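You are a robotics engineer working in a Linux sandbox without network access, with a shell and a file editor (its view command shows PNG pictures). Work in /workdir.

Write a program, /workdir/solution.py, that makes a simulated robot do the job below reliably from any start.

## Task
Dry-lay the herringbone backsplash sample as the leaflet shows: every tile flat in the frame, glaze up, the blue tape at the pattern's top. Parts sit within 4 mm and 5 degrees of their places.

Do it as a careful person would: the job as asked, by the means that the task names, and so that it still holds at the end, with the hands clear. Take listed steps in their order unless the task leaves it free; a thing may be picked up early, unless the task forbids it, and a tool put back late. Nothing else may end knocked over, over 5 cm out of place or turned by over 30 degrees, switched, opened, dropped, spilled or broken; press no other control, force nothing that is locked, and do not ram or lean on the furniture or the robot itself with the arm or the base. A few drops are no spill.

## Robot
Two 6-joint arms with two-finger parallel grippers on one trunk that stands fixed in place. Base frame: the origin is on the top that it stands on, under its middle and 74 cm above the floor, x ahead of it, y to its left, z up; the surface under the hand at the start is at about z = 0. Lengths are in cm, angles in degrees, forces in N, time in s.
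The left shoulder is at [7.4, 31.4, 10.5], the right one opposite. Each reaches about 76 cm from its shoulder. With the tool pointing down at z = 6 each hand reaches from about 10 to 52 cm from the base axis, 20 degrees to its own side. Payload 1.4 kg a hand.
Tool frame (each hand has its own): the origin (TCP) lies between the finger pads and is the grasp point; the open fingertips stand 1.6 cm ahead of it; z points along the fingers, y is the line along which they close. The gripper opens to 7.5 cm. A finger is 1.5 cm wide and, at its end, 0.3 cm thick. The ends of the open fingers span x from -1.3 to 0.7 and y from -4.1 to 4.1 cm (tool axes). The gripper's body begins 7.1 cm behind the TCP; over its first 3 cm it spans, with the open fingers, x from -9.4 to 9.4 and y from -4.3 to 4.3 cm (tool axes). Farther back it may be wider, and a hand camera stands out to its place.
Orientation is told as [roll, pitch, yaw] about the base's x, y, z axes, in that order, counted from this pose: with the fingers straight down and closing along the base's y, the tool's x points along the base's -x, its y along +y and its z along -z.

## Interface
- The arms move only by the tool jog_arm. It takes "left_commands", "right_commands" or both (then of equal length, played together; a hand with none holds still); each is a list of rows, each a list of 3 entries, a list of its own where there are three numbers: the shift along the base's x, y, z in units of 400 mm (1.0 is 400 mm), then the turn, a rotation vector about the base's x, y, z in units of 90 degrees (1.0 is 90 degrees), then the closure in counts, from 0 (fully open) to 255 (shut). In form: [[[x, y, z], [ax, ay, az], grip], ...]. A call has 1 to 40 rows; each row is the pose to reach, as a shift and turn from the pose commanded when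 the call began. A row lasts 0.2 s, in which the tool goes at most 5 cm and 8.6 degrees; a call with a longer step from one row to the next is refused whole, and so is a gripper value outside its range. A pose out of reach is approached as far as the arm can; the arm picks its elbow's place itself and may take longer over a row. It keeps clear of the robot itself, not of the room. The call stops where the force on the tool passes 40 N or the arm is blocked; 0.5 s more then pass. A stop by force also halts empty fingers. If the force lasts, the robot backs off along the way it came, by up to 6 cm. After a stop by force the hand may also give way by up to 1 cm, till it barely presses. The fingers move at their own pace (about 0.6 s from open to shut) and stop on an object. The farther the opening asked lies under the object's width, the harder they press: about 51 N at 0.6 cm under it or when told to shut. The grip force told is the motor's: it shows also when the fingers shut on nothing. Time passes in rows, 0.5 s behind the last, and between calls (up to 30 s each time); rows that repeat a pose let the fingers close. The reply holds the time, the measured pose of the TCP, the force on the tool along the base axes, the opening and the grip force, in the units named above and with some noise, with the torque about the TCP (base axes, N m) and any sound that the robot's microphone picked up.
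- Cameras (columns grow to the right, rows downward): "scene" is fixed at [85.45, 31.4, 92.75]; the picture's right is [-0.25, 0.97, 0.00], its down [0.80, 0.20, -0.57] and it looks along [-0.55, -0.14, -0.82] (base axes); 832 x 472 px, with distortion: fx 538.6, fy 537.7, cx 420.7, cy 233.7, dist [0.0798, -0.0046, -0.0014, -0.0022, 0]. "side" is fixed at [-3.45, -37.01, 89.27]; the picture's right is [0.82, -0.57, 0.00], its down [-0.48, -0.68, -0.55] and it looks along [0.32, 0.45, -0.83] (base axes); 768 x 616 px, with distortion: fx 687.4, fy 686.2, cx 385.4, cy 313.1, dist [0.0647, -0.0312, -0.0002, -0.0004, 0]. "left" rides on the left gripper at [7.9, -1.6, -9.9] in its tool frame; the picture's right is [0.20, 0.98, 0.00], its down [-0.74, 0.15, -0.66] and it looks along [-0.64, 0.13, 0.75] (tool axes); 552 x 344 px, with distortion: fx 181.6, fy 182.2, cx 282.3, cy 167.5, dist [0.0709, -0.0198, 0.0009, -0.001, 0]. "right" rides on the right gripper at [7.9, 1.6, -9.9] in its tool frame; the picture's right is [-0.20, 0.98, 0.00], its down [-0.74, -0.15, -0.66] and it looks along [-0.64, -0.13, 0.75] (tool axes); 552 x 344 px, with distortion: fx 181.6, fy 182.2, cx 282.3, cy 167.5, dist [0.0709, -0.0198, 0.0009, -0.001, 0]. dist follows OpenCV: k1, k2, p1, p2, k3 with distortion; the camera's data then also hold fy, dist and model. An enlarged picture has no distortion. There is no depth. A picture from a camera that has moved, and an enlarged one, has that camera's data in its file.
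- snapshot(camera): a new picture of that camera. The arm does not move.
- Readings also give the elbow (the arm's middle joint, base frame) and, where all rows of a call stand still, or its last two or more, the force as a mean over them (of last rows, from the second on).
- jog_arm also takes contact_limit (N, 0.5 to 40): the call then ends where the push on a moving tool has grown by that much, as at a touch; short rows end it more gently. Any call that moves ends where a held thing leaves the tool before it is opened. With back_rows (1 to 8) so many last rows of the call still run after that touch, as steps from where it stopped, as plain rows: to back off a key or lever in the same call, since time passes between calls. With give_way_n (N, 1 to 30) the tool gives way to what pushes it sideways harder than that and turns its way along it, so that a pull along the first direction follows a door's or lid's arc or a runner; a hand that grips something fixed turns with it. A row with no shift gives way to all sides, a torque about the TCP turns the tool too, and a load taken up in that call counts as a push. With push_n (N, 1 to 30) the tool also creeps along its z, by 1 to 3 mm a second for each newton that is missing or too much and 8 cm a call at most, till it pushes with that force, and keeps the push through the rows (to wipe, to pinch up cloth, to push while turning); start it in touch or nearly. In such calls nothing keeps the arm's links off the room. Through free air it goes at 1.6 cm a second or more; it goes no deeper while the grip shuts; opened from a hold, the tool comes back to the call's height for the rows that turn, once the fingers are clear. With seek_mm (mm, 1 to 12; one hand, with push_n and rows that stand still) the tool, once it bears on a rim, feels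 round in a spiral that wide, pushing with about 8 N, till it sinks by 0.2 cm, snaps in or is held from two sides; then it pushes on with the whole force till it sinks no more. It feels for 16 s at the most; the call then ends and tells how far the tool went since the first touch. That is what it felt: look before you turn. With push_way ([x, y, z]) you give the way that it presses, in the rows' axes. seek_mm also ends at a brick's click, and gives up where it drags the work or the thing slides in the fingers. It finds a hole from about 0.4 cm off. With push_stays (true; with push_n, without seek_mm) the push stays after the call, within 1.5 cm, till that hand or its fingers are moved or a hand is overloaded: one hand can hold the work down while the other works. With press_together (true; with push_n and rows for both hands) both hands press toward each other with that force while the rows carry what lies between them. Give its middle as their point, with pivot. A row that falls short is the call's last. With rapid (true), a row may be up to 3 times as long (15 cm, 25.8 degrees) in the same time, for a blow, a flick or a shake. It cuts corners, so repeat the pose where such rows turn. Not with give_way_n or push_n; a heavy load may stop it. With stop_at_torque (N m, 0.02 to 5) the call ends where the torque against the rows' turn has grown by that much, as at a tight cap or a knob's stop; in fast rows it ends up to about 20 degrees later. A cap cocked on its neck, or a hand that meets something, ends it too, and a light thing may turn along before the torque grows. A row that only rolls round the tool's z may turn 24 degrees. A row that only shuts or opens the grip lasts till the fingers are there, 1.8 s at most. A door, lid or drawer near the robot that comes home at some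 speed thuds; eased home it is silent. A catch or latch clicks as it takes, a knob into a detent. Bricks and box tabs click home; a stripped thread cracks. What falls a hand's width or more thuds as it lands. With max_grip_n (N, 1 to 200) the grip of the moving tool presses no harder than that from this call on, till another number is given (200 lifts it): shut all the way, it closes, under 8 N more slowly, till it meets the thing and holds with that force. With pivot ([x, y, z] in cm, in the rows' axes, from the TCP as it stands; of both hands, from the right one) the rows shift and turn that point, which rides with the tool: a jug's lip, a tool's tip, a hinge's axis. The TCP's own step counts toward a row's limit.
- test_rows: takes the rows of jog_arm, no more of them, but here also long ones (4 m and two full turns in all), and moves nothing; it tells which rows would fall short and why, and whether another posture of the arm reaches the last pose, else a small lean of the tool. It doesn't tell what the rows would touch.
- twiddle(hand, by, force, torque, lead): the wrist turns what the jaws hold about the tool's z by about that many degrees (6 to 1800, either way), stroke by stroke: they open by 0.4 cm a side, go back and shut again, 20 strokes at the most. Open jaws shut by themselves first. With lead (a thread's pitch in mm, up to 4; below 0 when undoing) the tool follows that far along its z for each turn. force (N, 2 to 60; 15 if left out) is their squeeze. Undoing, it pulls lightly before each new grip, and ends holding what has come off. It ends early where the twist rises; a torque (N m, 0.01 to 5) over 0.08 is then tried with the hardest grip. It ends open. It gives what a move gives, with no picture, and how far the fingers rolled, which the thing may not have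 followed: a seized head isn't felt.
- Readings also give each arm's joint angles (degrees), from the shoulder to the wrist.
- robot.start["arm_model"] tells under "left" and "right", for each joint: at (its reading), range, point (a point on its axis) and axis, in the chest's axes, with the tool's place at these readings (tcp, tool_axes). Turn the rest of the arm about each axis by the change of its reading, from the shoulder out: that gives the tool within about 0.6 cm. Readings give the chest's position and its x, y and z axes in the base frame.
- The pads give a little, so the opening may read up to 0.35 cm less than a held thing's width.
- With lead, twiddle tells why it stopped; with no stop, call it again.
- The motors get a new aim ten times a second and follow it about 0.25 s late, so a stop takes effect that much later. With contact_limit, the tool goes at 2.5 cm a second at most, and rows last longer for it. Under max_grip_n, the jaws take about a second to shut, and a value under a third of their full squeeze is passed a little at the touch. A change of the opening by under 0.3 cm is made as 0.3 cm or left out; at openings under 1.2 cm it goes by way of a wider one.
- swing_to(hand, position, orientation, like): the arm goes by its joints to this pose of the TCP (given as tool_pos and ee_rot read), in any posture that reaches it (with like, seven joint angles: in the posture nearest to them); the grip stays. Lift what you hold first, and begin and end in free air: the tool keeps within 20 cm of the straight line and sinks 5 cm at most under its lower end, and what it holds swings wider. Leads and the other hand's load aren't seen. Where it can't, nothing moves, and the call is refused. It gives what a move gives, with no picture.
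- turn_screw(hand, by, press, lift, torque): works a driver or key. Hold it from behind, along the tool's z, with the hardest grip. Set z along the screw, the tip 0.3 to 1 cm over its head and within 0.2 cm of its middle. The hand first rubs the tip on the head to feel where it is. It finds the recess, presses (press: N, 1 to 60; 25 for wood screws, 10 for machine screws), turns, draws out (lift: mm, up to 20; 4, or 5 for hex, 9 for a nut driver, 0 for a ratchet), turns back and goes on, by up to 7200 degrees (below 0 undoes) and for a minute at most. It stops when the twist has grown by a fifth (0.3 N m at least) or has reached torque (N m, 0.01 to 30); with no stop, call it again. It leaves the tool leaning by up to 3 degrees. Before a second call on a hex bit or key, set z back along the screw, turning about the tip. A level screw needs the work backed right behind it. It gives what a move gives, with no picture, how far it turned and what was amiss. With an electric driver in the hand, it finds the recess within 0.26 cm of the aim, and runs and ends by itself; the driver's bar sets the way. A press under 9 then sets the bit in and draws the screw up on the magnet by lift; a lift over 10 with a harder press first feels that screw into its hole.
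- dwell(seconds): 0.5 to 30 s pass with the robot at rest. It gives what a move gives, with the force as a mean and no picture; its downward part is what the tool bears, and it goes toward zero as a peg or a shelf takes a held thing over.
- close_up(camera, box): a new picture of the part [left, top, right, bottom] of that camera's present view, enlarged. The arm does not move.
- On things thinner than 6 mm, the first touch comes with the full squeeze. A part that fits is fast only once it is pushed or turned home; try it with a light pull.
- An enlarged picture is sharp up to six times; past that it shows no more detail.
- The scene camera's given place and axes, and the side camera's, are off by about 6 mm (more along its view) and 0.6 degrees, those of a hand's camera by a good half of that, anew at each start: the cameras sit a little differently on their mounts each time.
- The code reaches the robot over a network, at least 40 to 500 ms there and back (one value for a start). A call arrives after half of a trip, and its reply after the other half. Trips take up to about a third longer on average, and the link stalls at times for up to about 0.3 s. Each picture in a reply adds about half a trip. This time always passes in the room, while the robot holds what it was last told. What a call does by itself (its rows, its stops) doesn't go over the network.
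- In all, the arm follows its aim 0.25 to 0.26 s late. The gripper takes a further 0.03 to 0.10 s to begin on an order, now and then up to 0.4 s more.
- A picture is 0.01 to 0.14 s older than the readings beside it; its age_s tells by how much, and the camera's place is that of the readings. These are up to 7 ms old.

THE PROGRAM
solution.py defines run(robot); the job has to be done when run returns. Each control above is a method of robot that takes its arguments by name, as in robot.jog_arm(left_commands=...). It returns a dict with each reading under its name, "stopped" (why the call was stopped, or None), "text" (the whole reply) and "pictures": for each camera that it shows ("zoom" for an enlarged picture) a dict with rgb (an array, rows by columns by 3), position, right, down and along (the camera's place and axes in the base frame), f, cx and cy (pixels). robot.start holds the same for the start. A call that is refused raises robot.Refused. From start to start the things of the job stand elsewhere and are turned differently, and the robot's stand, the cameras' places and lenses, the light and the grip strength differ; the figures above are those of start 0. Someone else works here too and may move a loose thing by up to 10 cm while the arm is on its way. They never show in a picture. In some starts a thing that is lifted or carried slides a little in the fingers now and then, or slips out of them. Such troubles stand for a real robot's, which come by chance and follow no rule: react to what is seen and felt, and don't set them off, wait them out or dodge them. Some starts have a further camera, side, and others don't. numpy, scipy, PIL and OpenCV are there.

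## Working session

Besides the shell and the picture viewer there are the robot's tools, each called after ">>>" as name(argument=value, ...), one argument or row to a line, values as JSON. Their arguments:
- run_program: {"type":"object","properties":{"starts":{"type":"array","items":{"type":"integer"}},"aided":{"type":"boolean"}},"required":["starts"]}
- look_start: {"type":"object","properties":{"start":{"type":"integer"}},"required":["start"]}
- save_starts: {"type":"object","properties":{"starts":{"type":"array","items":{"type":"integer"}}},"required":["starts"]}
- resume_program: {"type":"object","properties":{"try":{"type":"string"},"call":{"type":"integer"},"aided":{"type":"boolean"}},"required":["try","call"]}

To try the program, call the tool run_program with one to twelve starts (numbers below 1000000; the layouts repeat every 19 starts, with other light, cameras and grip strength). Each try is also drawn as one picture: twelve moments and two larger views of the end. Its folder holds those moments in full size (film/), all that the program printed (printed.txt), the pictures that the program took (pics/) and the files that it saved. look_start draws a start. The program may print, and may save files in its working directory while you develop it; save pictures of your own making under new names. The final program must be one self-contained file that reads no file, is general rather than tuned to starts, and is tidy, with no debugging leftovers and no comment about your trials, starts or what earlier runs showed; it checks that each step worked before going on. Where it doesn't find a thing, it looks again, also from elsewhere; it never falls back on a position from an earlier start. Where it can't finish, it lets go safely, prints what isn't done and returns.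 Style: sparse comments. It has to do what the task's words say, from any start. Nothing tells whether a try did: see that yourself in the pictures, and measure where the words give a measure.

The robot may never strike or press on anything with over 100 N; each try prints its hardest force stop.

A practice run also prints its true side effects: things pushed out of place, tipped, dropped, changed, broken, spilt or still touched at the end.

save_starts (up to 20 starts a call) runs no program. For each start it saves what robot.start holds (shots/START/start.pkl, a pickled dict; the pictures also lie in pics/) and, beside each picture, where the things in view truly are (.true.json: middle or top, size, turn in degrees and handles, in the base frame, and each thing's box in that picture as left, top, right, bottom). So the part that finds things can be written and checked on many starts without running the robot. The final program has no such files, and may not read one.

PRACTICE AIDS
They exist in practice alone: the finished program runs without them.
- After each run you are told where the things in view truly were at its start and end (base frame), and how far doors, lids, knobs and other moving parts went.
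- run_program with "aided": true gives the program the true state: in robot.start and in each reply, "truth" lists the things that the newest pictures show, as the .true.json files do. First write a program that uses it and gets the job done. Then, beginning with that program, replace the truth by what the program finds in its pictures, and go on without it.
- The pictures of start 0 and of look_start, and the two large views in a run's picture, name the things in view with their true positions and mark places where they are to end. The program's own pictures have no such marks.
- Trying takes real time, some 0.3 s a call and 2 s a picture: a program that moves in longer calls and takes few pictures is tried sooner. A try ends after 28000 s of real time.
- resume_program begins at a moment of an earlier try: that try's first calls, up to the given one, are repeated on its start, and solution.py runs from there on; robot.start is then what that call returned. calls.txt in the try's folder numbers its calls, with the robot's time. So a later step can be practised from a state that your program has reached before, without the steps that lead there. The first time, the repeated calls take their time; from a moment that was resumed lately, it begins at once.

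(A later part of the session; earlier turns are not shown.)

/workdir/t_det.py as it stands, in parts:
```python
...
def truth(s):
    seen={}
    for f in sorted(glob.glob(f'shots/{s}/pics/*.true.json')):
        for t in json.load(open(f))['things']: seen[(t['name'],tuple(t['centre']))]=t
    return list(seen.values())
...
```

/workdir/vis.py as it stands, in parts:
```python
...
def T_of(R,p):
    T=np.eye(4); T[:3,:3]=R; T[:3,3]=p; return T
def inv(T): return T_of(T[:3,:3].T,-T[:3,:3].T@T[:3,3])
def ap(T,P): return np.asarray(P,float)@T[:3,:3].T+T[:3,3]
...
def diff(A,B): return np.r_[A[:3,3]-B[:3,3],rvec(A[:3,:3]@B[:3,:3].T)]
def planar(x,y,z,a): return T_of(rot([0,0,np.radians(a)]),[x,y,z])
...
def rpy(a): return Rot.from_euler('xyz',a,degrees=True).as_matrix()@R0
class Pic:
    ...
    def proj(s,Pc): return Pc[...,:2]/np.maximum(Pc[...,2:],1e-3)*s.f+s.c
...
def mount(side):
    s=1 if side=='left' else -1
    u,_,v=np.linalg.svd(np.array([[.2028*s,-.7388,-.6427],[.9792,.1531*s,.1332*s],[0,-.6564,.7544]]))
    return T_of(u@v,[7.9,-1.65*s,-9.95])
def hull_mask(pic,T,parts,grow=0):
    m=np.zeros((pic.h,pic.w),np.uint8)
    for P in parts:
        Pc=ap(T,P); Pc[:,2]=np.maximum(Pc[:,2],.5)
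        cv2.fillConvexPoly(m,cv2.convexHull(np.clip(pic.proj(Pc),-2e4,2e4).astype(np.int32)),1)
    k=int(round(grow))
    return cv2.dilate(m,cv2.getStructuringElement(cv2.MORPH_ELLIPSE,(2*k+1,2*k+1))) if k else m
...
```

View /workdir/start0/pics/000_scene.png

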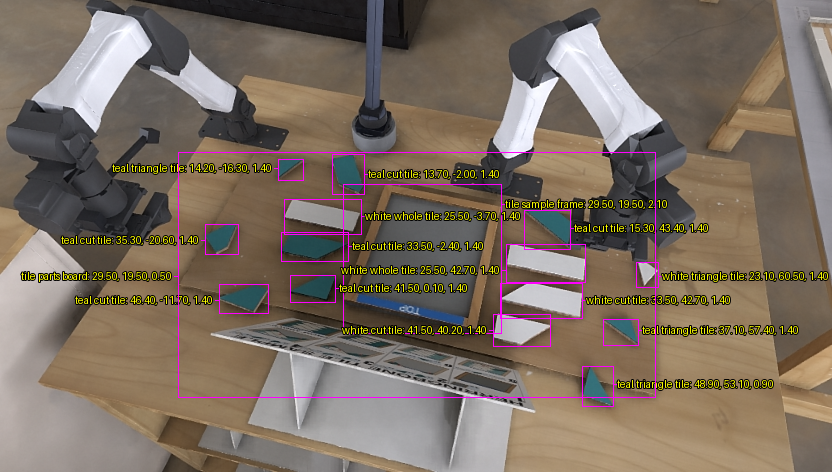

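```bash
cd /workdir && ls runs runs/006_start1 runs/006_start1/* | head -80; cat cal1.py; cat cal3.py; python -c "
from t_det import *
for t in truth(0): print(t)
"
```

```text
runs/006_start1/calls.txt
runs/006_start1/film.png
runs/006_start1/log.pkl
runs/006_start1/printed.txt
runs/006_start1/solution.py

runs:
002_start8
003_start8
004_start1
004_start6
004_start8
005_start8
006_start1
006_start10
006_start6
007_start8

runs/006_start1:
calls.txt
film
film.png
log.pkl
pics
printed.txt
solution.py

runs/006_start1/film:
00_0s.png
01_18s.png
02_34s.png
03_46s.png
04_62s.png
05_82s.png
06_100s.png
07_119s.png
08_143s.png
09_160s.png
10_190s.png
11_221s.png

runs/006_start1/pics:
000_left.json
000_left.png
000_right.json
000_right.png
000_scene.json
000_scene.png
000_side.json
000_side.png
006_zoom.json
006_zoom.png
007_zoom.json
007_zoom.png
009_zoom.json
009_zoom.png
013_zoom.json
013_zoom.png
014_zoom.json
014_zoom.png
016_zoom.json
016_zoom.png
020_zoom.json
020_zoom.png
021_zoom.json
021_zoom.png
023_zoom.json
023_zoom.png
026_zoom.json
026_zoom.png
028_zoom.json
028_zoom.png
030_zoom.json
030_zoom.png
034_zoom.json
034_zoom.png
035_zoom.json
035_zoom.png
037_zoom.json
037_zoom.png
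from vis import *
from t_det import kind
import pickle,sys,itertools
np.set_printoptions(precision=2,suppress=True,linewidth=170)
def feats(pic):
    im=cv2.GaussianBlur(pic.im,(0,0),2.5); R,G,B=im[...,0],im[...,1],im[...,2]
    return dict(teal=np.clip((G-R)/30,0,1)*(B-G<25),white=np.clip((B-90)/50,0,1)*(np.abs(R-B)<.25*G),blue=np.clip((B-G)/30,0,1))
def coarse(pic,tool,M,bodies):
    F=feats(pic); pts=[]
    for k,T in bodies:
        if k=='frame': E=FE[FLAB<2]; c='blue'
        else: E=TE[k][::3]; c=CELLS[k][0]
        pts.append((c,ap(T,E[:,:3]+.6*E[:,3:6]),ap(T,E[:,:3]-.8*E[:,3:6])))
    best=(-1e9,None)
    def score(T):
        C=inv(T@M); s=0
        for c in F:
            if not any(p[0]==c for p in pts): continue
            for j,sg in ((1,1),(2,-1)):
                Pc=ap(C,np.concatenate([p[j] for p in pts if p[0]==c])); uv=pic.proj(Pc)
                ok=(uv>0).all(1)&(uv<[pic.w-1,pic.h-1]).all(1)&(Pc[:,2]>3)
                q=uv[ok].astype(int); s+=sg*((F[c][q[:,1],q[:,0]]-.5)*(pic.mask[q[:,1],q[:,0]]==0)).sum()
        return s
    x=np.zeros(6); c=[]
    for a in itertools.product(np.radians([-6,-3,0,3,6]),repeat=3):
        x=np.r_[0,0,0,a]; c.append((score(nudge(tool,x)),x))
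    c.sort(key=lambda q:-q[0]); out=[]
    for s0,x in c[:2]:
        for st in (1,.5,.25):
            imp=True
            while imp:
                imp=False
                for i in range(6):
                    for sg in (-1,1):
                        y=x.copy(); y[i]+=sg*st*(.6 if i<3 else .03); s=score(nudge(tool,y))
                        if s>s0+.01: s0,x,imp=s,y,True
        out.append((s0,x))
    return nudge(tool,max(out,key=lambda q:q[0])[1])
def measure(pic,Tc,bodies,reach):
    ms=[]
    for i,(k,T) in enumerate(bodies):
        E=FE if k=='frame' else TE[k]
        idx,m,n,w=search(pic,inv(Tc)@T,E[:,:3],E[:,3:6],E[:,6:9],E[:,9:12],reach)
        if len(idx):
            near=np.linalg.norm(ap(T,E[idx,:3])-Tc[:3,3],axis=1)<36
            if k=='frame':
                h=((ap(inv(T),Tc[:3,3])-E[idx,:3])*E[idx,3:6]).sum(1)
                near&=~(np.isin(FLAB[idx],(4,5))&(h>-1))
            ms.append((i,idx[near],m[near],n[near],w[near]))
    return ms
def pnp(pic,tool,M,bodies):
    for reach in (6,4,2.5,2):
        ms=measure(pic,tool@M,bodies,reach)
        for it in range(3):
            H=np.diag([1,1,1,100,100,100.])*.1; b=np.zeros(6); rs=[]
            for i,idx,m,n,w in ms:
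                k,T=bodies[i]; E=FE if k=='frame' else TE[k]
                r,g,Pw=jac(pic,tool@M,T,E[idx,:3],m,n); J=-np.c_[g,np.cross(Pw-tool[:3,3],g)]
                ww=1/(1+(r/(reach/4))**2); H+=J.T@(J*ww[:,None]); b-=J.T@(ww*r); rs.append(r)
            tool=nudge(tool,np.linalg.solve(H,b))
    rs=np.concatenate(rs)
    return tool,H,ms,rs
if __name__=='__main__':
  for s in sys.argv[1:]:
    d=pickle.load(open(f'runs/006_start{s}/log.pkl','rb'))
    bodies=[]
    for t in d['truth']:
        if t['name']=='tile sample frame': bodies.append(('frame',planar(*t['centre'][:2],3.2,t['yaw'])))
        elif kind(t) and t['tilt']==0 and kind(t)!='TL': bodies.append((kind(t),truth_pose(t,kind(t))))
    res=[]; ims=[]
    for j,l in enumerate(d['log']):
        side=l['side']; pic=Pic(l['pic']); M=mount(side); read=pic.T@inv(M)
        pic.mask=hull_mask(pic,inv(M),hand_parts(7.5),10)
        t0=coarse(pic,read,M,bodies)
        tool,H,ms,rs=pnp(pic,t0,M,bodies)
        res.append(dict(side=side,read=read,tool=tool,H=H,ms=ms,q=l['r'][side+'_joint angles'],n=len(rs),inl=(np.abs(rs)<1).mean()))
        if j%14==0:
            e=diff(tool,read); print(s,j,side,np.array(l['r'][side+'_joint angles']),e[:3],np.degrees(e[3:]),len(rs),round((np.abs(rs)<1).mean(),2),round(np.median(np.abs(rs)),2))
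            im=pic.rgb[...,::-1].copy(); im[pic.mask>0,2]+=50
            for k,T in bodies:
                Pc=ap(inv(tool@M)@T,(FE if k=='frame' else TE[k])[:,:3])
                for q in pic.proj(Pc[Pc[:,2]>3]).round().astype(int):
                    if 0<=q[0]<552 and 0<=q[1]<347: im[q[1],q[0]]=(0,0,255)
            ims.append(im)
    cv2.imwrite('viz/z.png',np.vstack([np.hstack(ims[:3]),np.hstack(ims[3:6])]))
    pickle.dump(dict(res=res,bodies=bodies),open(f'viz/cal{s}.pkl','wb'))
from vis import *
import pickle,sys
from cal1 import measure
np.set_printoptions(precision=3,suppress=True,linewidth=190)
for s in sys.argv[1:]:
    d=pickle.load(open(f'runs/006_start{s}/log.pkl','rb')); c=pickle.load(open(f'viz/calb{s}.pkl','rb'))
    B=[list(b) for b in c['bodies']]; V=[(r,d['log'][i]) for i,r in enumerate(c['res']) if r['n']>200 and r['inl']>.75]
    NS=9*3+8+2; nb=len(B); N=NS+6*nb+6*len(V); sh=np.zeros(NS)
    obs=[]
    for v,(r,l) in enumerate(V):
        M=mount(r['side'])
        for key in ('pic','zoom'):
            if key not in l: continue
            pic=Pic(l[key]); pic.mask=hull_mask(pic,inv(M),hand_parts(7.5),10*pic.f/188); 
            for i,idx,m,n,w in measure(pic,r['tool']@M,B,2*pic.f/188):
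                if len(idx): obs.append((v,pic,key,i,idx,m,n))
            pic.im=pic.rgb=None
    for it in range(5):
        H=np.zeros((N,N)); b=np.zeros(N); st={}
        for v,pic,key,i,idx,m,n in obs:
            r=V[v][0]; M=mount(r['side']); k,T=B[i]; E=(FE if k=='frame' else TE[k])[idx]; Tc=r['tool']@M
            res,g,Pw=jac(pic,Tc,T,E[:,:3],m,n); gi=(g*(E[:,3:6]@T[:3,:3].T)).sum(1); gz=g[:,2]
            Js=np.zeros((len(idx),NS)); ar=np.arange(len(idx))
            if k=='frame':
                L=FLAB[idx]; Js[ar,L*3]=gi; Js[ar,L*3+1]=gz; Js[ar,L*3+2]=1; tag=L
            else:
                o=27+4*(CELLS[k][0]=='white'); cam=ap(inv(T),Tc[:3,3])-E[:,:3]; sl=-(cam*E[:,3:6]).sum(1)/cam[:,2]
                Js[:,o]=gi; Js[:,o+1]=gz*(sl>0); Js[:,o+2]=gz*(sl<=0); Js[:,o+3]=1; tag=np.full(len(idx),9+(CELLS[k][0]=='white'))
            if key=='zoom': Js[:,35]=n[:,0]; Js[:,36]=n[:,1]
            res=res+Js@sh
            J=np.c_[Js,g,np.cross(Pw-T[:3,3],g),-g,-np.cross(Pw-r['tool'][:3,3],g)]
            I=np.r_[np.arange(NS),NS+6*i+np.arange(6),NS+6*nb+6*v+np.arange(6)]
            w=1/(1+(res/.4)**2); H[np.ix_(I,I)]+=J.T@(J*w[:,None]); b[I]-=J.T@(w*res)
            for t in np.unique(tag): st.setdefault((key,t),[]).append(res[tag==t])
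        pr=np.r_[np.ones(NS)*4,np.tile([1,1,1e8,1e8,1e8,1],nb),np.full(6*len(V),1e-3)]
        fi=[i for i in range(nb) if B[i][0]=='frame'][0]; pr[NS+6*fi:NS+6*fi+6]=1e8
        b[:NS]-=4*sh
        x=np.linalg.solve(H+np.diag(pr),b); sh+=x[:NS]
        for i in range(nb): B[i][1]=nudge(B[i][1],x[NS+6*i:NS+6*i+6])
        for v in range(len(V)): V[v][0]['tool']=nudge(V[v][0]['tool'],x[NS+6*nb+6*v:][:6])
    print('start',s)
    for L,nm in enumerate(['tape out','tape in','side out','side in','side floor','end floor','tape end','bot out','bot in']): print('  ',nm.ljust(10),'inward,z,px',sh[3*L:3*L+3],'mad',[round(float(np.median(np.abs(np.concatenate(st[k,L])))),2) for k in ('pic','zoom') if (k,L) in st])
    print('   teal inward,z near,z far,px',sh[27:31],'white',sh[31:35],'zoomshift',sh[35:],[round(float(np.median(np.abs(np.concatenate(st[k,L])))),2) for k in ('pic','zoom') for L in (9,10)])
    c['res']=[r for r in c['res']]; c['bodies']=B
    pickle.dump(c,open(f'viz/calc{s}.pkl','wb'))
{'name': 'tile sample frame', 'centre': [29.5, 19.5, 2.1], 'size': [25.0, 28.5, 2.3], 'yaw': -90.0, 'tilt': 0, 'foot_top_z': [0.9, 3.2], 'box': [229, 189, 467, 383]}
{'name': 'white triangle tile', 'centre': [23.1, 60.5, 1.4], 'size': [4.7, 4.7, 1.0], 'yaw': -31.0, 'tilt': 0, 'foot_top_z': [0.9, 1.9], 'box': [180, 138, 210, 161]}
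{'name': 'teal triangle tile', 'centre': [48.9, 53.1, 0.9], 'size': [7.1, 3.6, 1.0], 'yaw': -140.0, 'tilt': 18, 'foot_top_z': [-0.8, 2.5], 'box': [321, 107, 346, 128]}
{'name': 'teal cut tile', 'centre': [35.3, -20.6, 1.4], 'size': [6.1, 4.8, 1.0], 'yaw': 140.0, 'tilt': 0, 'foot_top_z': [0.9, 1.9]}
{'name': 'white cut tile', 'centre': [33.5, 42.7, 1.4], 'size': [14.7, 4.8, 1.0], 'yaw': -90.0, 'tilt': 0, 'foot_top_z': [0.9, 1.9], 'box': [262, 152, 329, 206]}
{'name': 'teal cut tile', 'centre': [33.5, -2.4, 1.4], 'size': [12.2, 4.8, 1.0], 'yaw': -90.0, 'tilt': 0, 'foot_top_z': [0.9, 1.9], 'box': [415, 344, 492, 407]}
{'name': 'teal cut tile', 'centre': [41.5, 0.1, 1.4], 'size': [7.2, 4.8, 1.0], 'yaw': -90.0, 'tilt': 0, 'foot_top_z': [0.9, 1.9], 'box': [457, 303, 512, 339]}
{'name': 'white whole tile', 'centre': [25.5, 42.7, 1.4], 'size': [14.8, 4.8, 1.0], 'yaw': -90.0, 'tilt': 0, 'foot_top_z': [0.9, 1.9], 'box': [222, 171, 289, 238]}
{'name': 'teal cut tile', 'centre': [15.3, 43.4, 1.4], 'size': [12.2, 4.8, 1.0], 'yaw': 55.0, 'tilt': 0, 'foot_top_z': [0.9, 1.9], 'box': [187, 198, 220, 256]}
{'name': 'teal cut tile', 'centre': [46.4, -11.7, 1.4], 'size': [7.2, 4.8, 1.0], 'yaw': -98.0, 'tilt': 0, 'foot_top_z': [0.9, 1.9], 'box': [533, 341, 587, 380]}
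{'name': 'white whole tile', 'centre': [25.5, -3.7, 1.4], 'size': [14.8, 4.8, 1.0], 'yaw': -90.0, 'tilt': 0, 'foot_top_z': [0.9, 1.9], 'box': [371, 354, 460, 452]}
{'name': 'teal cut tile', 'centre': [13.7, -2.0, 1.4], 'size': [11.1, 4.8, 1.0], 'yaw': -149.0, 'tilt': 0, 'foot_top_z': [0.9, 1.9], 'box': [303, 399, 359, 479]}
{'name': 'white cut tile', 'centre': [41.5, 40.2, 1.4], 'size': [9.7, 4.8, 1.0], 'yaw': -90.0, 'tilt': 0, 'foot_top_z': [0.9, 1.9], 'box': [315, 161, 367, 198]}
{'name': 'teal triangle tile', 'centre': [14.2, -16.3, 1.4], 'size': [7.1, 3.6, 1.0], 'yaw': 153.0, 'tilt': 0, 'foot_top_z': [0.9, 1.9], 'box': [372, 500, 426, 533]}
{'name': 'teal triangle tile', 'centre': [37.1, 57.4, 1.4], 'size': [4.7, 4.7, 1.0], 'yaw': 107.0, 'tilt': 0, 'foot_top_z': [0.9, 1.9], 'box': [252, 116, 271, 143]}
{'name': 'tile parts board', 'centre': [29.5, 19.5, 0.5], 'size': [88.0, 35.0, 0.9], 'yaw': -90.0, 'tilt': 0, 'foot_top_z': [0.0, 0.9], 'box': [166, 94, 606, 588]}
```

```bash
cd /workdir && df -h . | tail -1 && cat > t_leaf.py <<'E'
from vis import *
from t_det import truth
import pickle
ims=[]
for s in (0,4,2,9):
    d=pickle.load(open(f'shots/{s}/start.pkl','rb')); f=[t for t in truth(s) if t['name']=='tile sample frame'][0]
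    F=planar(*f['centre'][:2],0,f['yaw']); print(s,f['centre'],f['yaw'])
    row=[]
    for cam in ('scene','side'):
        pic=Pic(d['pictures'][cam]); im=pic.rgb[...,::-1].copy()
        Q=np.array([(-25,20,0),(25,20,0),(25,28,30),(-25,28,30)],float)
        uv=pic.proj(ap(inv(pic.T)@F,Q)); cv2.polylines(im,[uv.astype(np.int32)],True,(0,0,255),1)
        row.append(cv2.resize(im,(int(im.shape[1]*420/im.shape[0]),420)))
    r=np.hstack(row); ims.append(np.pad(r,((0,0),(0,1500-r.shape[1]),(0,0))))
cv2.imwrite('viz/z.png',np.vstack(ims))
print(d['arm_model']['left'])
E
python t_leaf.py; head -20 runs/006_start1/calls.txt
```

```text
/dev/vda        252G  2.0G   80G   3% /
0 [29.5, 19.5, 2.1] -90.0
4 [33.5, -25.3, 2.1] -89.0
2 [29.5, 14.5, 2.1] -90.0
9 [34.5, -25.5, 2.1] -90.0
{'at': [0.22, 24.95, 0.0, 72.2, 82.75, 89.85, 0.37], 'range': [[-148.0, 173.0], [-88.0, 118.0], [0.0, 0.0], [2.0, 175.0], [-88.0, 88.0], [2.0, 178.0], [-118.0, 118.0]], 'point': [[6.0, 30.0, -4.09], [8.0, 29.99, 0.0], [8.0, 29.99, 0.0], [19.14, 29.95, 23.94], [44.19, 29.85, 26.84], [48.16, 29.84, 19.45], [44.21, 29.84, 15.91]], 'axis': [[0.0, 0.0, -1.0], [0.0039, 1.0, 0.0], [0.0, 0.0, 0.0], [0.0039, 1.0, 0.0], [0.0039, 1.0, 0.0], [1.0, -0.0039, 0.0018], [-0.0018, 0.0027, 1.0]], 'slides': [False, False, False, False, False, False, False], 'tcp': [39.83, 29.79, 2.81], 'tool_axes': [[-1.0, -0.0026, -0.0017], [-0.0026, 1.0, -0.0027], [0.0018, -0.0027, -1.0]]}
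1 2.0 s jog_arm
2 4.1 s jog_arm
3 5.3 s jog_arm
4 7.3 s jog_arm
5 7.5 s close_up
6 7.7 s close_up
7 8.6 s jog_arm
8 8.7 s close_up
9 10.3 s jog_arm
10 13.2 s jog_arm
11 13.3 s close_up
12 13.6 s close_up
13 14.5 s jog_arm
14 14.6 s close_up
15 16.1 s jog_arm
16 18.4 s jog_arm
17 18.5 s close_up
18 18.7 s close_up
19 19.6 s jog_arm
20 19.7 s close_up
```

View /workdir/viz/z.png

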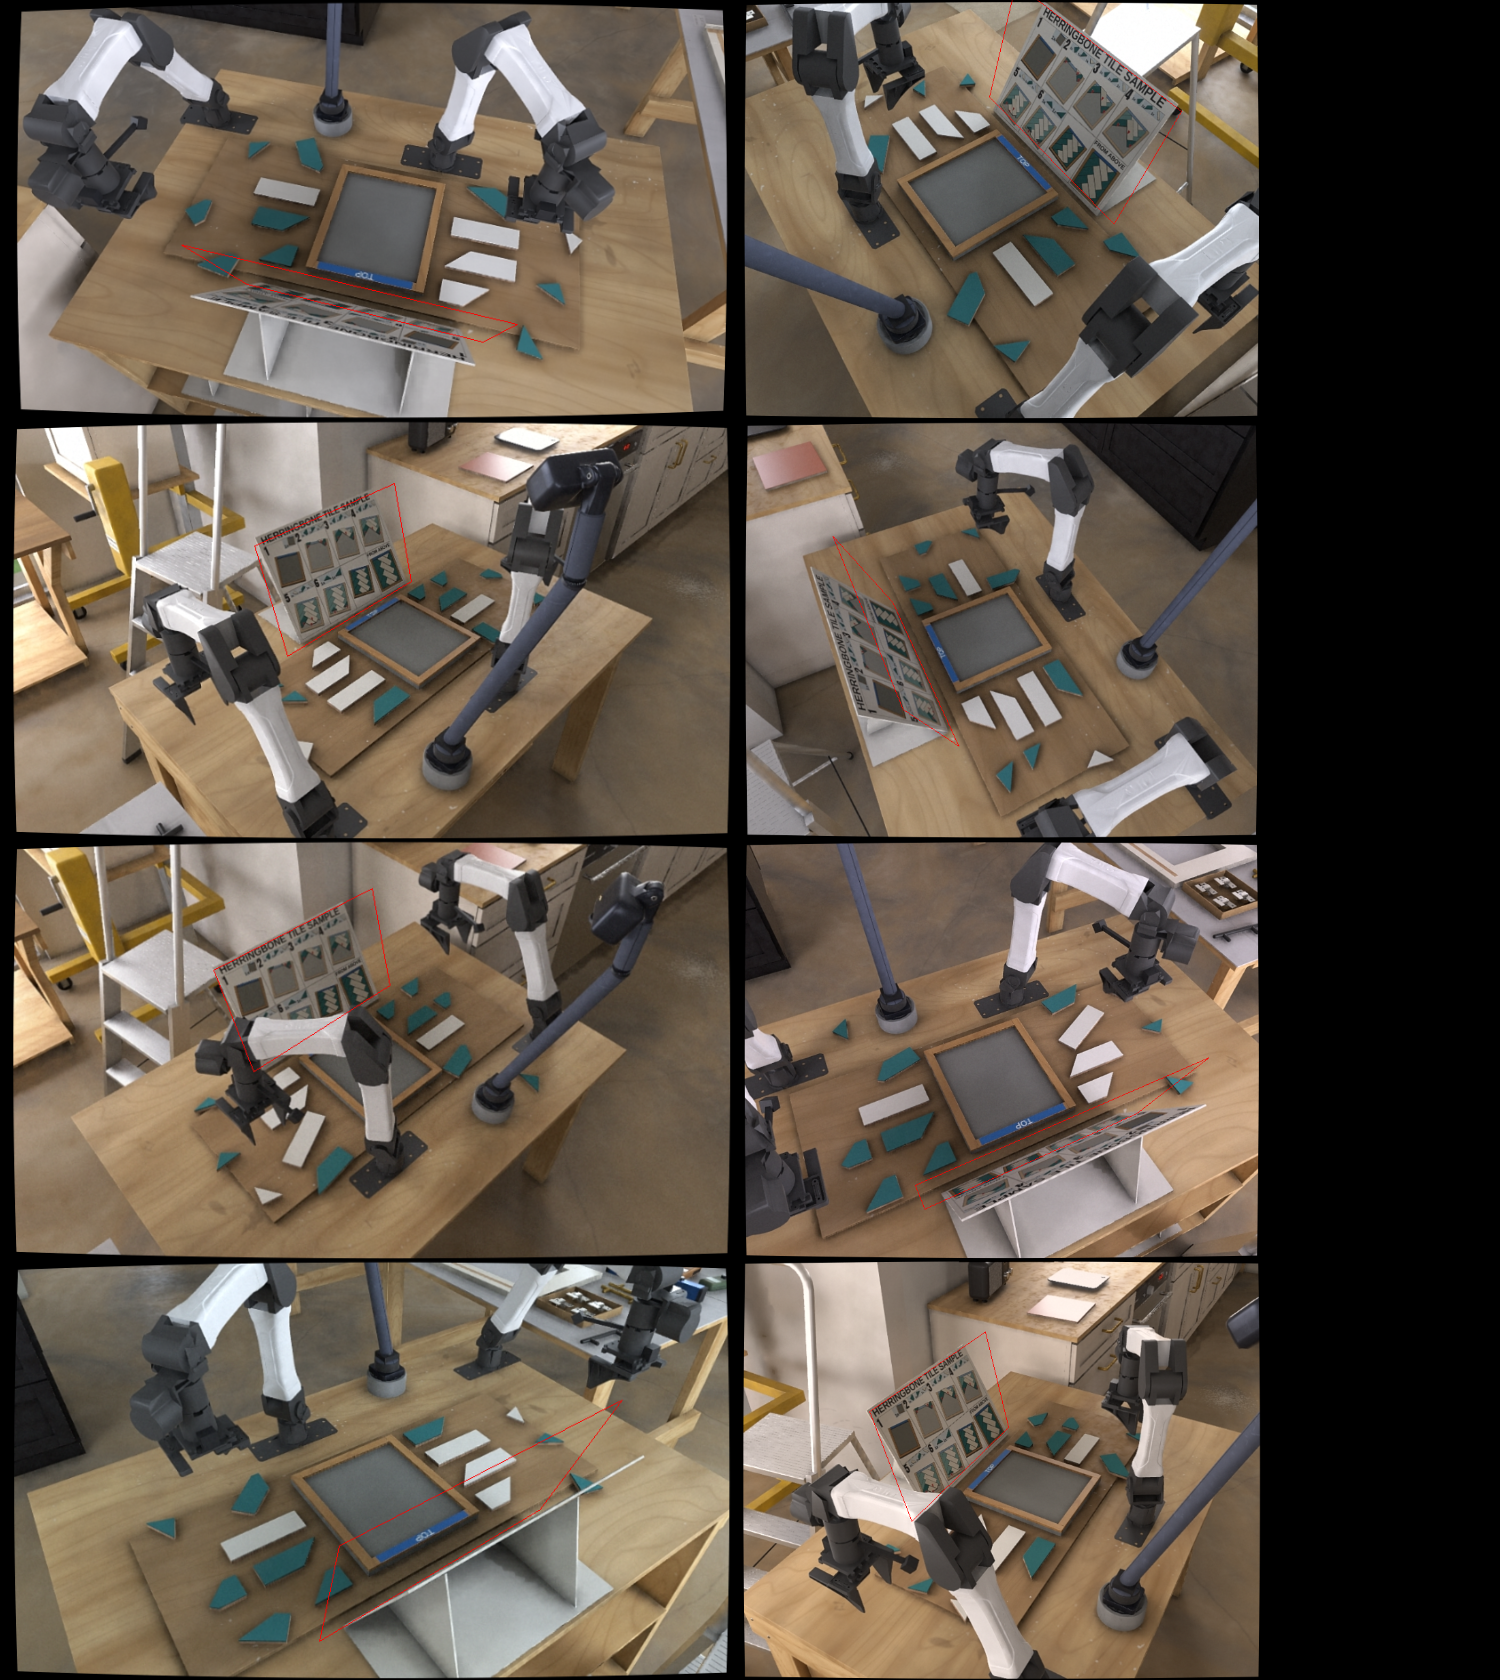

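```bash
cd /workdir && cat > t_leaf.py <<'E'
from vis import *
from t_det import truth
import pickle
ims=[]
for s,cam,box in ((0,'side',(330,0,700,330)),(4,'scene',(250,40,520,280)),(9,'scene',(340,180,780,470)),(2,'side',(240,300,730,616))):
    d=pickle.load(open(f'shots/{s}/start.pkl','rb')); f=[t for t in truth(s) if t['name']=='tile sample frame'][0]
    F=planar(*f['centre'][:2],0,f['yaw'])
    pic=Pic(d['pictures'][cam]); im=pic.rgb[...,::-1].copy()
    Q=np.array([(-21.5,20.5,0),(21.5,20.5,0),(21.5,33,28),(-21.5,33,28)],float)
    uv=pic.proj(ap(inv(pic.T)@F,Q)); cv2.polylines(im,[uv.astype(np.int32)],True,(0,0,255),1)
    Q=np.array([(-12.5,14.25,3.2),(12.5,14.25,3.2),(12.5,-14.25,3.2),(-12.5,-14.25,3.2)],float)
    uv=pic.proj(ap(inv(pic.T)@F,Q)); cv2.polylines(im,[uv.astype(np.int32)],True,(0,255,0),1)
    ims.append(cv2.resize(im[box[1]:box[3],box[0]:box[2]],(400,300)))
top=np.hstack(ims)
def hand_parts(gap):
    parts=[]
    for s in (-1,1):
        ring=lambda z,a,b,t:[(x,s*(gap/2+y),z) for x in (a,b) for y in (0,t)]
        parts+=[ring(1.6,-.55,.7,.3)+ring(-1.6,-2.9,.7,.8),ring(-1.6,-2.9,.7,.8)+ring(-6,-4,1.6,2.4)]
    return [np.array(p,float) for p in parts]
d=pickle.load(open('runs/006_start1/log.pkl','rb')); ims=[]
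for l in (d['log'][3],d['log'][-3]):
    pic=Pic(l['pic']); m=hull_mask(pic,inv(mount(l['side'])),hand_parts(7.5)); im=np.clip(pic.im[...,::-1]*1.3,0,255).astype(np.uint8)
    cv2.drawContours(im,cv2.findContours(m,cv2.RETR_LIST,cv2.CHAIN_APPROX_SIMPLE)[0],-1,(0,0,255),1); ims.append(cv2.resize(im,(800,503)))
cv2.imwrite('viz/z.png',np.vstack([top,np.hstack(ims)]))
E
python t_leaf.py
```

```text
(no output)
```

View /workdir/viz/z.png

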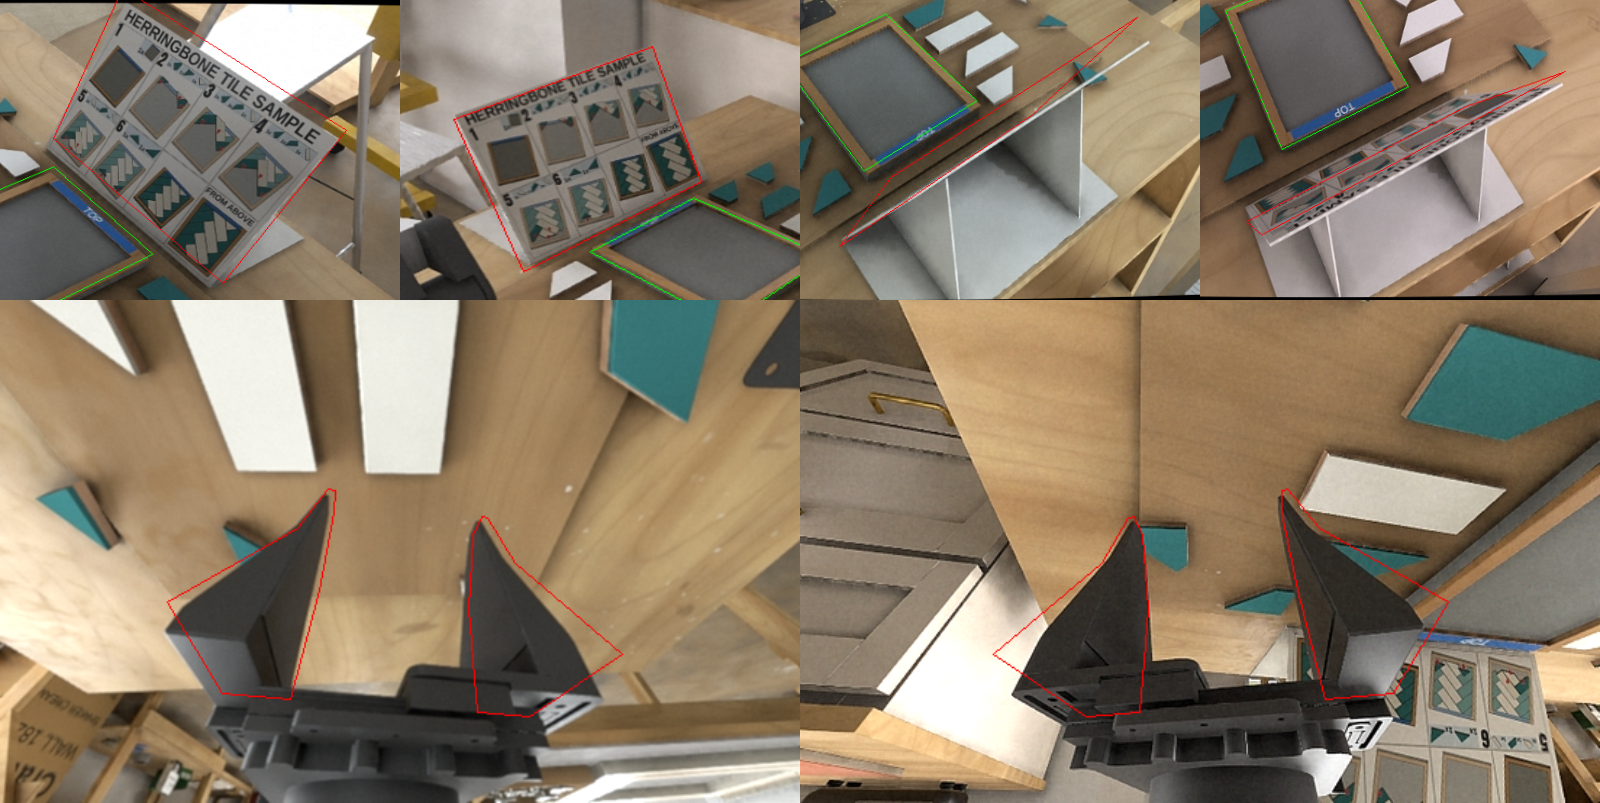

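```bash
cd /workdir
python - <<'E'
from vis import *
import pickle
np.set_printoptions(precision=3,suppress=True,linewidth=190)
for s in range(0,19,3):
    d=pickle.load(open(f'shots/{s}/start.pkl','rb'))
    for side in ('left','right'):
        p=d['pictures'][side]; R=T_of(rpy(d[side+'_ee_rot']),d[side+'_tool_pos'])
        print(s,side,d[side+'_tool_pos'],d[side+'_ee_rot'],diff(inv(R)@Pic(p).T,mount(side))*[1,1,1,57,57,57],p['f'],p['cx'],p['cy'],p['rgb'].shape)
print({k:v for k,v in p.items() if k!='rgb'}, d.keys())
E
sed -e "s/pic=Pic(l\[key\]);/pic=Pic(l[key]); pic.im=(200*(pic.im\/200)**GAM).astype(np.float32);/" -e "s/^for s in sys.argv\[1:\]:/GAM=float(sys.argv[1])\nfor s in sys.argv[2:]:/" -e "/for L,nm in enumerate/d" -e "/pickle.dump/d" cal3.py > cal3g.py
for g in 1 1.6 2.2; do echo gamma $g; python cal3g.py $g 1 6 10 | grep teal; done
```

```text
0 left [22.29, 50.59, 12.11] [0.3, 0.4, 0.1] [-0.057  0.026 -0.024 -0.099 -0.004  0.072] 181.6 282.3 167.5 (344, 552, 3)
0 right [39.93, -29.78, 13.05] [0.2, -0.2, -0.2] [ 0.071 -0.023  0.008 -0.075 -0.061  0.048] 181.6 282.3 167.5 (344, 552, 3)
3 left [39.87, 29.77, 12.62] [-0.2, -0.2, 0.1] [-0.002  0.039 -0.022  0.072 -0.008  0.073] 181.6 282.3 167.5 (344, 552, 3)
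3 right [39.87, -29.81, 13.05] [0.1, -0.2, -0.1] [-0.022 -0.016 -0.015  0.058 -0.023  0.067] 181.6 282.3 167.5 (344, 552, 3)
6 left [39.84, 29.76, 13.44] [-0.2, -0.1, 0.1] [ 0.005 -0.011 -0.008 -0.017 -0.002  0.033] 181.6 282.3 167.5 (344, 552, 3)
6 right [15.8, -53.89, 13.12] [-0.3, 0.4, -0.1] [-0.007  0.014 -0.004  0.019  0.041  0.02 ] 181.6 282.3 167.5 (344, 552, 3)
9 left [39.85, 29.79, 13.31] [-0.2, -0.1, 0.1] [ 0.055 -0.021 -0.008 -0.066 -0.021 -0.015] 181.6 282.3 167.5 (344, 552, 3)
9 right [15.77, -53.86, 13.02] [-0.2, 0.4, 0.0] [-0.05   0.005  0.009  0.003 -0.029  0.054] 181.6 282.3 167.5 (344, 552, 3)
12 left [39.89, 29.78, 12.83] [-0.2, -0.2, 0.0] [ 0.015  0.075 -0.052 -0.001 -0.039 -0.101] 181.6 282.3 167.5 (344, 552, 3)
12 right [15.78, -53.89, 13.08] [-0.3, 0.5, 0.0] [ 0.017 -0.052  0.03  -0.015 -0.001 -0.082] 181.6 282.3 167.5 (344, 552, 3)
15 left [39.82, 29.74, 13.17] [-0.2, 0.0, 0.0] [-0.03   0.045 -0.024 -0.171 -0.035 -0.012] 181.6 282.3 167.5 (344, 552, 3)
15 right [39.84, -29.84, 13.08] [0.1, -0.2, -0.1] [ 0.028 -0.027  0.015 -0.186  0.014  0.078] 181.6 282.3 167.5 (344, 552, 3)
18 left [39.85, 29.8, 12.52] [-0.2, -0.2, 0.1] [ 0.008 -0.011 -0.002 -0.031 -0.038  0.019] 181.6 282.3 167.5 (344, 552, 3)
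18 right [15.84, -53.96, 13.15] [-0.5, 0.2, -0.1] [-0.052 -0.001 -0.017 -0.019  0.013  0.066] 181.6 282.3 167.5 (344, 552, 3)
{'position': array([  8.03, -52.21,  23.13]), 'right': array([ 0.206,  0.979, -0.009]), 'down': array([ 0.741, -0.15 ,  0.655]), 'along': array([ 0.639, -0.141, -0.756]), 'f': 181.6, 'cx': 282.3, 'cy': 167.5, 'fy': 182.2, 'dist': array([ 0.071, -0.02 ,  0.001, -0.001,  0.   ]), 'model': 'radial', 'age_s': 0.107} dict_keys(['stopped', 'text', 'time', 'left_tool_pos', 'left_ee_rot', 'left_wrist_force', 'left_moment', 'left_finger_gap', 'left_grasp_force', 'left_joint angles', 'left_elbow', 'right_tool_pos', 'right_ee_rot', 'right_wrist_force', 'right_moment', 'right_finger_gap', 'right_grasp_force', 'right_joint angles', 'right_elbow', 'chest position', 'chest axes', 'pictures', 'arm_model'])
gamma 1
   teal inward,z near,z far,px [-0.012 -0.25  -0.03   0.21 ] white [-0.008 -0.03  -0.085 -0.397] zoomshift [-0.13  -0.152] [0.14, 0.11, 0.21, 0.17]
   teal inward,z near,z far,px [-0.    -0.246 -0.043  0.206] white [-0.005 -0.029 -0.075 -0.408] zoomshift [-0.103 -0.046] [0.13, 0.1, 0.23, 0.14]
   teal inward,z near,z far,px [ 0.002 -0.236 -0.012  0.225] white [-0.012 -0.04  -0.062 -0.303] zoomshift [-0.117 -0.145] [0.13, 0.09, 0.18, 0.16]
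gamma 1.6
   teal inward,z near,z far,px [-0.012 -0.101 -0.072  0.011] white [-0.007 -0.039 -0.088 -0.23 ] zoomshift [-0.101 -0.156] [0.13, 0.1, 0.26, 0.19]
   teal inward,z near,z far,px [-0.    -0.123 -0.061  0.001] white [ 0.    -0.036 -0.073 -0.265] zoomshift [-0.12  -0.058] [0.14, 0.09, 0.29, 0.16]
   teal inward,z near,z far,px [-0.    -0.138 -0.039 -0.002] white [-0.008 -0.047 -0.066 -0.201] zoomshift [-0.113 -0.137] [0.15, 0.09, 0.29, 0.17]
gamma 2.2
   teal inward,z near,z far,px [ 0.001 -0.082 -0.076 -0.105] white [-0.004 -0.055 -0.096 -0.11 ] zoomshift [-0.101 -0.163] [0.14, 0.1, 0.26, 0.19]
   teal inward,z near,z far,px [ 0.012 -0.067 -0.064 -0.136] white [ 0.005 -0.047 -0.079 -0.15 ] zoomshift [-0.112 -0.092] [0.14, 0.09, 0.29, 0.17]
   teal inward,z near,z far,px [ 0.003 -0.089 -0.044 -0.117] white [-0.006 -0.043 -0.064 -0.116] zoomshift [-0.108 -0.15 ] [0.16, 0.09, 0.29, 0.16]
```

```bash
cd /workdir && python - <<'E'
from vis import *
import pickle
np.set_printoptions(precision=3,suppress=True,linewidth=190)
for s in (1,6):
    d=pickle.load(open(f'runs/006_start{s}/log.pkl','rb'))
    for side in ('left','right'):
        E=[];Z=[]
        for l in d['log']:
            if l['side']!=side: continue
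            r=l['r']; R=T_of(rpy(r[side+'_ee_rot']),r[side+'_tool_pos'])
            E.append(diff(inv(R)@Pic(l['pic']).T,mount(side))*[1,1,1,57,57,57])
            if 'zoom' in l: Z.append(diff(Pic(l['zoom']).T,Pic(l['pic']).T)*[1,1,1,57,57,57])
        print(side,np.mean(E,0),np.std(E,0),np.std(Z,0))
print({k:v for k,v in l['pic'].items() if k!='rgb'}); print(l['r'])
l=[l for l in d['log'] if 'zoom' in l][0]; print({k:v for k,v in l['zoom'].items() if k!='rgb'})
E
cat runs/006_start1/solution.py | tail -30
```

```text
left [ 0.    -0.003 -0.012 -0.056  0.008 -0.045] [0.032 0.025 0.021 0.088 0.081 0.068] [0.021 0.024 0.013 0.026 0.034 0.03 ]
right [-0.009  0.014  0.011 -0.057  0.037 -0.03 ] [0.025 0.025 0.023 0.057 0.068 0.059] [0.01  0.018 0.013 0.017 0.019 0.031]
left [ 0.008 -0.006 -0.01  -0.018  0.002  0.038] [0.031 0.024 0.028 0.069 0.055 0.05 ] [0.007 0.007 0.008 0.03  0.02  0.017]
right [-0.011  0.012  0.009  0.001  0.021  0.033] [0.027 0.023 0.019 0.071 0.042 0.043] [0.005 0.014 0.007 0.019 0.021 0.024]
{'position': array([ 24.05, -53.51,  16.92]), 'right': array([ 0.147,  0.988, -0.056]), 'down': array([ 0.749, -0.074,  0.658]), 'along': array([ 0.646, -0.139, -0.751]), 'f': 187.8, 'cx': 282.2, 'cy': 169.1, 'age_s': 0.045}
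{'stopped': None, 'text': "time: 199.7\nleft_tool_pos: [24.01, 50.08, 11.95]\nleft_ee_rot: [0.4, 0.1, 0.1]\nleft_wrist_force: [0.8, 0.5, 0.0]\nleft_moment: [-0.01, 0.01, 0.03]\nleft_finger_gap: 7.5\nleft_grasp_force: 0.1\nleft_joint angles: [-41.7, 6.1, 0.0, 99.4, 74.3, 90.4, -41.6]\nleft_elbow: [9.61, 33.2, 36.8]\nright_tool_pos: [31.98, -55.29, 7.02]\nright_ee_rot: [-3.2, 0.4, 3.3]\nright_wrist_force: [3.5, -3.2, 1.5]\nright_moment: [0.07, -0.01, 0.07]\nright_finger_gap: 7.5\nright_grasp_force: 0.0\nright_joint angles: [-38.4, 26.0, 0.0, 85.2, 67.0, 92.7, -41.7]\nright_elbow: [16.58, -38.4, 34.2]\nright joints allow a turn about the tool's z of: [170.0, -70.0]\nchest position: [0.01, 0.0, 10.5]\nchest axes: [[1.0, 0.0, 0.0], [0.0, 1.0, 0.0], [0.0, 0.0, 1.0]]", 'time': 199.7, 'left_tool_pos': [24.01, 50.08, 11.95], 'left_ee_rot': [0.4, 0.1, 0.1], 'left_wrist_force': [0.8, 0.5, 0.0], 'left_moment': [-0.01, 0.01, 0.03], 'left_finger_gap': 7.5, 'left_grasp_force': 0.1, 'left_joint angles': [-41.7, 6.1, 0.0, 99.4, 74.3, 90.4, -41.6], 'left_elbow': [9.61, 33.2, 36.8], 'right_tool_pos': [31.98, -55.29, 7.02], 'right_ee_rot': [-3.2, 0.4, 3.3], 'right_wrist_force': [3.5, -3.2, 1.5], 'right_moment': [0.07, -0.01, 0.07], 'right_finger_gap': 7.5, 'right_grasp_force': 0.0, 'right_joint angles': [-38.4, 26.0, 0.0, 85.2, 67.0, 92.7, -41.7], 'right_elbow': [16.58, -38.4, 34.2], "right joints allow a turn about the tool's z of": [170.0, -70.0], 'chest position': [0.01, 0.0, 10.5], 'chest axes': [[1.0, 0.0, 0.0], [0.0, 1.0, 0.0], [0.0, 0.0, 1.0]]}
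{'position': array([31.54, 32.83, 21.42]), 'right': array([0.899, 0.434, 0.055]), 'down': array([ 0.283, -0.673,  0.684]), 'along': array([ 0.334, -0.599, -0.728]), 'f': 375.2, 'cx': 287.3, 'cy': 334.2, 'age_s': 0.022}
        else: p=s.robot.close_up(camera=s.side,box=box)['pictures']['zoom']
        return p
def run(robot):
    rng=np.random.default_rng(1)
    arms={s:Arm(robot,s) for s in ('left','right')}
    truth={}
    def note(r):
        for t in r.get('truth',[]): truth[(t['name'],tuple(t['centre']))]=t
    note(robot.start)
    fr=[t for t in truth.values() if t['name']=='tile sample frame'][0]
    cy=fr['centre'][1]
    log=[]
    arms['left'].go([24,50,12],[0,0,0]); arms['right'].go([24,-50,12],[0,0,0])
    for side,sg in (('left',1),('right',-1)):
        A=arms[side]
        lo,hi=(-30,45) if cy*sg>0 else (-40,-5)
        azs=np.linspace(-55,45,26) if cy*sg>0 else np.linspace(-60,-5,16)
        for az in list(azs[::2][::-1])+list(azs[1::2]):
            r=rng.uniform(22,38); a=np.radians(az*sg)
            p=[6+r*np.cos(a),30*sg+r*np.sin(a),rng.uniform(7,12)]
            yaw=az*sg+rng.uniform(-95,95)
            A.go(e=[0,0,(az*sg+Rot.from_matrix(A.R@R0).as_euler('xyz',degrees=True)[2])/2],p=(A.p+p)/2)
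            A.go(p,[rng.uniform(-4,4),rng.uniform(-4,4),yaw])
            for k in range(2):
                if k: A.go(A.p+rng.uniform(-.7,.7,3),R=Rot.from_rotvec(rng.uniform(-3,3,3),degrees=True).as_matrix()@A.R)
                z=robot.close_up(camera=side,box=[0,0,552,344]); note(z)
                log.append(dict(side=side,r={k:v for k,v in A.r.items() if k not in('pictures','truth')},p=A.p.copy(),R=A.R.copy(),pic=z['pictures']['zoom']))
                if k==0: log[-1]['zoom']=A.pic([138,0,414,172])
        A.go([30,32*sg,12],[0,0,0]); A.go([24,50*sg,12],[0,0,0])
    pickle.dump(dict(log=log,truth=list(truth.values()),model=robot.start['arm_model'],start={k:v for k,v in robot.start.items() if k!='pictures'}),open('log.pkl','wb'))
```

```bash
cd /workdir && sed -e "s/pic=Pic(l\[key\]);/pic=Pic(l[key]); pic.im=(200*(pic.im\/200)**GAM).astype(np.float32);/" -e "s/^for s in sys.argv\[1:\]:/GAM=float(sys.argv[1])\nfor s in sys.argv[2:]:/" -e "/pickle.dump/d" cal3.py > cal3g.py; python cal3g.py 2.2 1 6 10 | cut -c1-150; cat runs/004_start8/solution.py | tail -32; ls runs/006_start1/pics | wc -l
```

```text
start 1
   tape out   inward,z,px [ 0.086  0.014 -0.063] mad [0.09, 0.2]
   tape in    inward,z,px [0.043 0.032 0.428] mad [0.08, 0.23]
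   side out   inward,z,px [-0.017 -0.123  0.023] mad [0.11, 0.14]
   side in    inward,z,px [ 0.009 -0.101  0.045] mad [0.12, 0.18]
   side floor inward,z,px [-0.011  0.27   0.956] mad [0.13, 0.14]
   end floor  inward,z,px [-0.042  0.46   0.222] mad [0.18, 0.29]
   tape end   inward,z,px [ 0.077 -0.036 -0.065] mad [0.12, 0.1]
   bot out    inward,z,px [ 0.067 -0.086  0.159] mad [0.08, 0.19]
   bot in     inward,z,px [-0.042 -0.122 -0.346] mad [0.11, 0.15]
   teal inward,z near,z far,px [ 0.001 -0.082 -0.076 -0.105] white [-0.004 -0.055 -0.096 -0.11 ] zoomshift [-0.101 -0.163] [0.14, 0.1, 0.26, 0.19]
start 6
   tape out   inward,z,px [0.001 0.011 0.268] mad [0.1, 0.12]
   tape in    inward,z,px [0.13  0.014 0.157] mad [0.06, 0.1]
   side out   inward,z,px [-0.015 -0.114 -0.153] mad [0.15, 0.18]
   side in    inward,z,px [ 0.007 -0.076  0.135] mad [0.12, 0.11]
   side floor inward,z,px [0.022 0.297 0.422] mad [0.11, 0.13]
   end floor  inward,z,px [-0.055  0.285  0.413] mad [0.14, 0.17]
   tape end   inward,z,px [ 0.085 -0.04  -0.227] mad [0.14]
   bot out    inward,z,px [ 0.088 -0.051  0.264] mad [0.09, 0.38]
   bot in     inward,z,px [-0.063 -0.071 -0.177] mad [0.12, 0.13]
   teal inward,z near,z far,px [ 0.012 -0.067 -0.064 -0.136] white [ 0.005 -0.047 -0.079 -0.15 ] zoomshift [-0.112 -0.092] [0.14, 0.09, 0.29, 0.17]
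start 10
   tape out   inward,z,px [0.099 0.075 0.091] mad [0.1, 0.13]
   tape in    inward,z,px [0.058 0.057 0.419] mad [0.07, 0.1]
   side out   inward,z,px [-0.053 -0.107  0.087] mad [0.12, 0.18]
   side in    inward,z,px [ 0.031 -0.086  0.097] mad [0.11, 0.2]
   side floor inward,z,px [0.06  0.263 0.351] mad [0.13, 0.09]
   end floor  inward,z,px [0.038 0.249 0.129] mad [0.19, 0.19]
   tape end   inward,z,px [ 0.044 -0.04   0.008] mad [0.13, 0.15]
   bot out    inward,z,px [ 0.034 -0.08   0.083] mad [0.09, 0.15]
   bot in     inward,z,px [-0.01  -0.091 -0.254] mad [0.11, 0.11]
   teal inward,z near,z far,px [ 0.003 -0.089 -0.044 -0.117] white [-0.006 -0.043 -0.064 -0.116] zoomshift [-0.108 -0.15 ] [0.16, 0.09, 0.29, 0.16]
        R=(s.R if e is None else rpy(e)) if R is None else R
        s.g=s.g if g is None else g
        sh=p-s.p; rv=Rot.from_matrix(R@s.R.T).as_rotvec(degrees=True)
        n=int(max(1,np.ceil(np.linalg.norm(sh)/step),np.ceil(np.linalg.norm(rv)/8)))
        rows=[[list(sh*(i+1)/n/40),list(rv*(i+1)/n/90),s.g] for i in range(n)]
        rows+=[rows[-1]]*hold
        s.r=r=s.robot.jog_arm(**{s.side+'_commands':rows},**kw)
        s.p,s.R=p,R
        h=s.side
        print(np.round(p,2),e,s.g,'->',r['time'],r[h+'_tool_pos'],r[h+'_ee_rot'],r[h+'_joint angles'],r[h+'_wrist_force'],r[h+'_finger_gap'],r[h+'_grasp_force'],r['stopped'])
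        return r
    def pic(s,box=None):
        if box is None: p=s.robot.snapshot(camera=s.side)['pictures'][s.side]
        else: p=s.robot.close_up(camera=s.side,box=box)['pictures']['zoom']
        return p
def run(robot):
    fr=[t for t in robot.start['truth'] if t['name']=='tile sample frame'][0]
    print(robot.start['truth'][:2])
    cx,cy,_=fr['centre']
    A=Arm(robot,'left' if cy>0 else 'right')
    sg=1 if cy>0 else -1
    log=[]
    def rec(tag):
        log.append(dict(tag=tag,r={k:v for k,v in A.r.items() if k!='pictures'},p=A.p.copy(),R=A.R.copy(),pic=A.pic()))
    A.go([cx,cy,16],[0,0,0])
    for (dx,dy,z,yaw) in [(0,0,16,0),(4,0,16,0),(4,0,10,0),(4,0,7,0),(6,5,7,0),(6,-5,7,0),(-2,-5,7,0),(-2,5,7,0),(0,0,10,0),(0,0,10,30),(0,0,10,60),(0,0,10,30),(0,0,10,0),(0,0,10,-30),(0,0,10,-60),(0,0,10,-90),(0,0,10,-120),(0,0,10,-90),(0,0,10,-45),(0,0,10,0)]:
        A.go([cx+dx,cy+dy,z],[0,0,yaw*sg]); rec('pose')
    A.go([cx+2,cy,7],[0,0,0])
    for g in (0,60,90,120,170,220,255):
        A.go(g=g,hold=2); rec('grip')
        log[-1]['zoom']=A.pic([176,60,396,197])
    pickle.dump(dict(log=log,frame=fr,model=robot.start['arm_model'],side=A.side),open('log.pkl','wb'))
260
```

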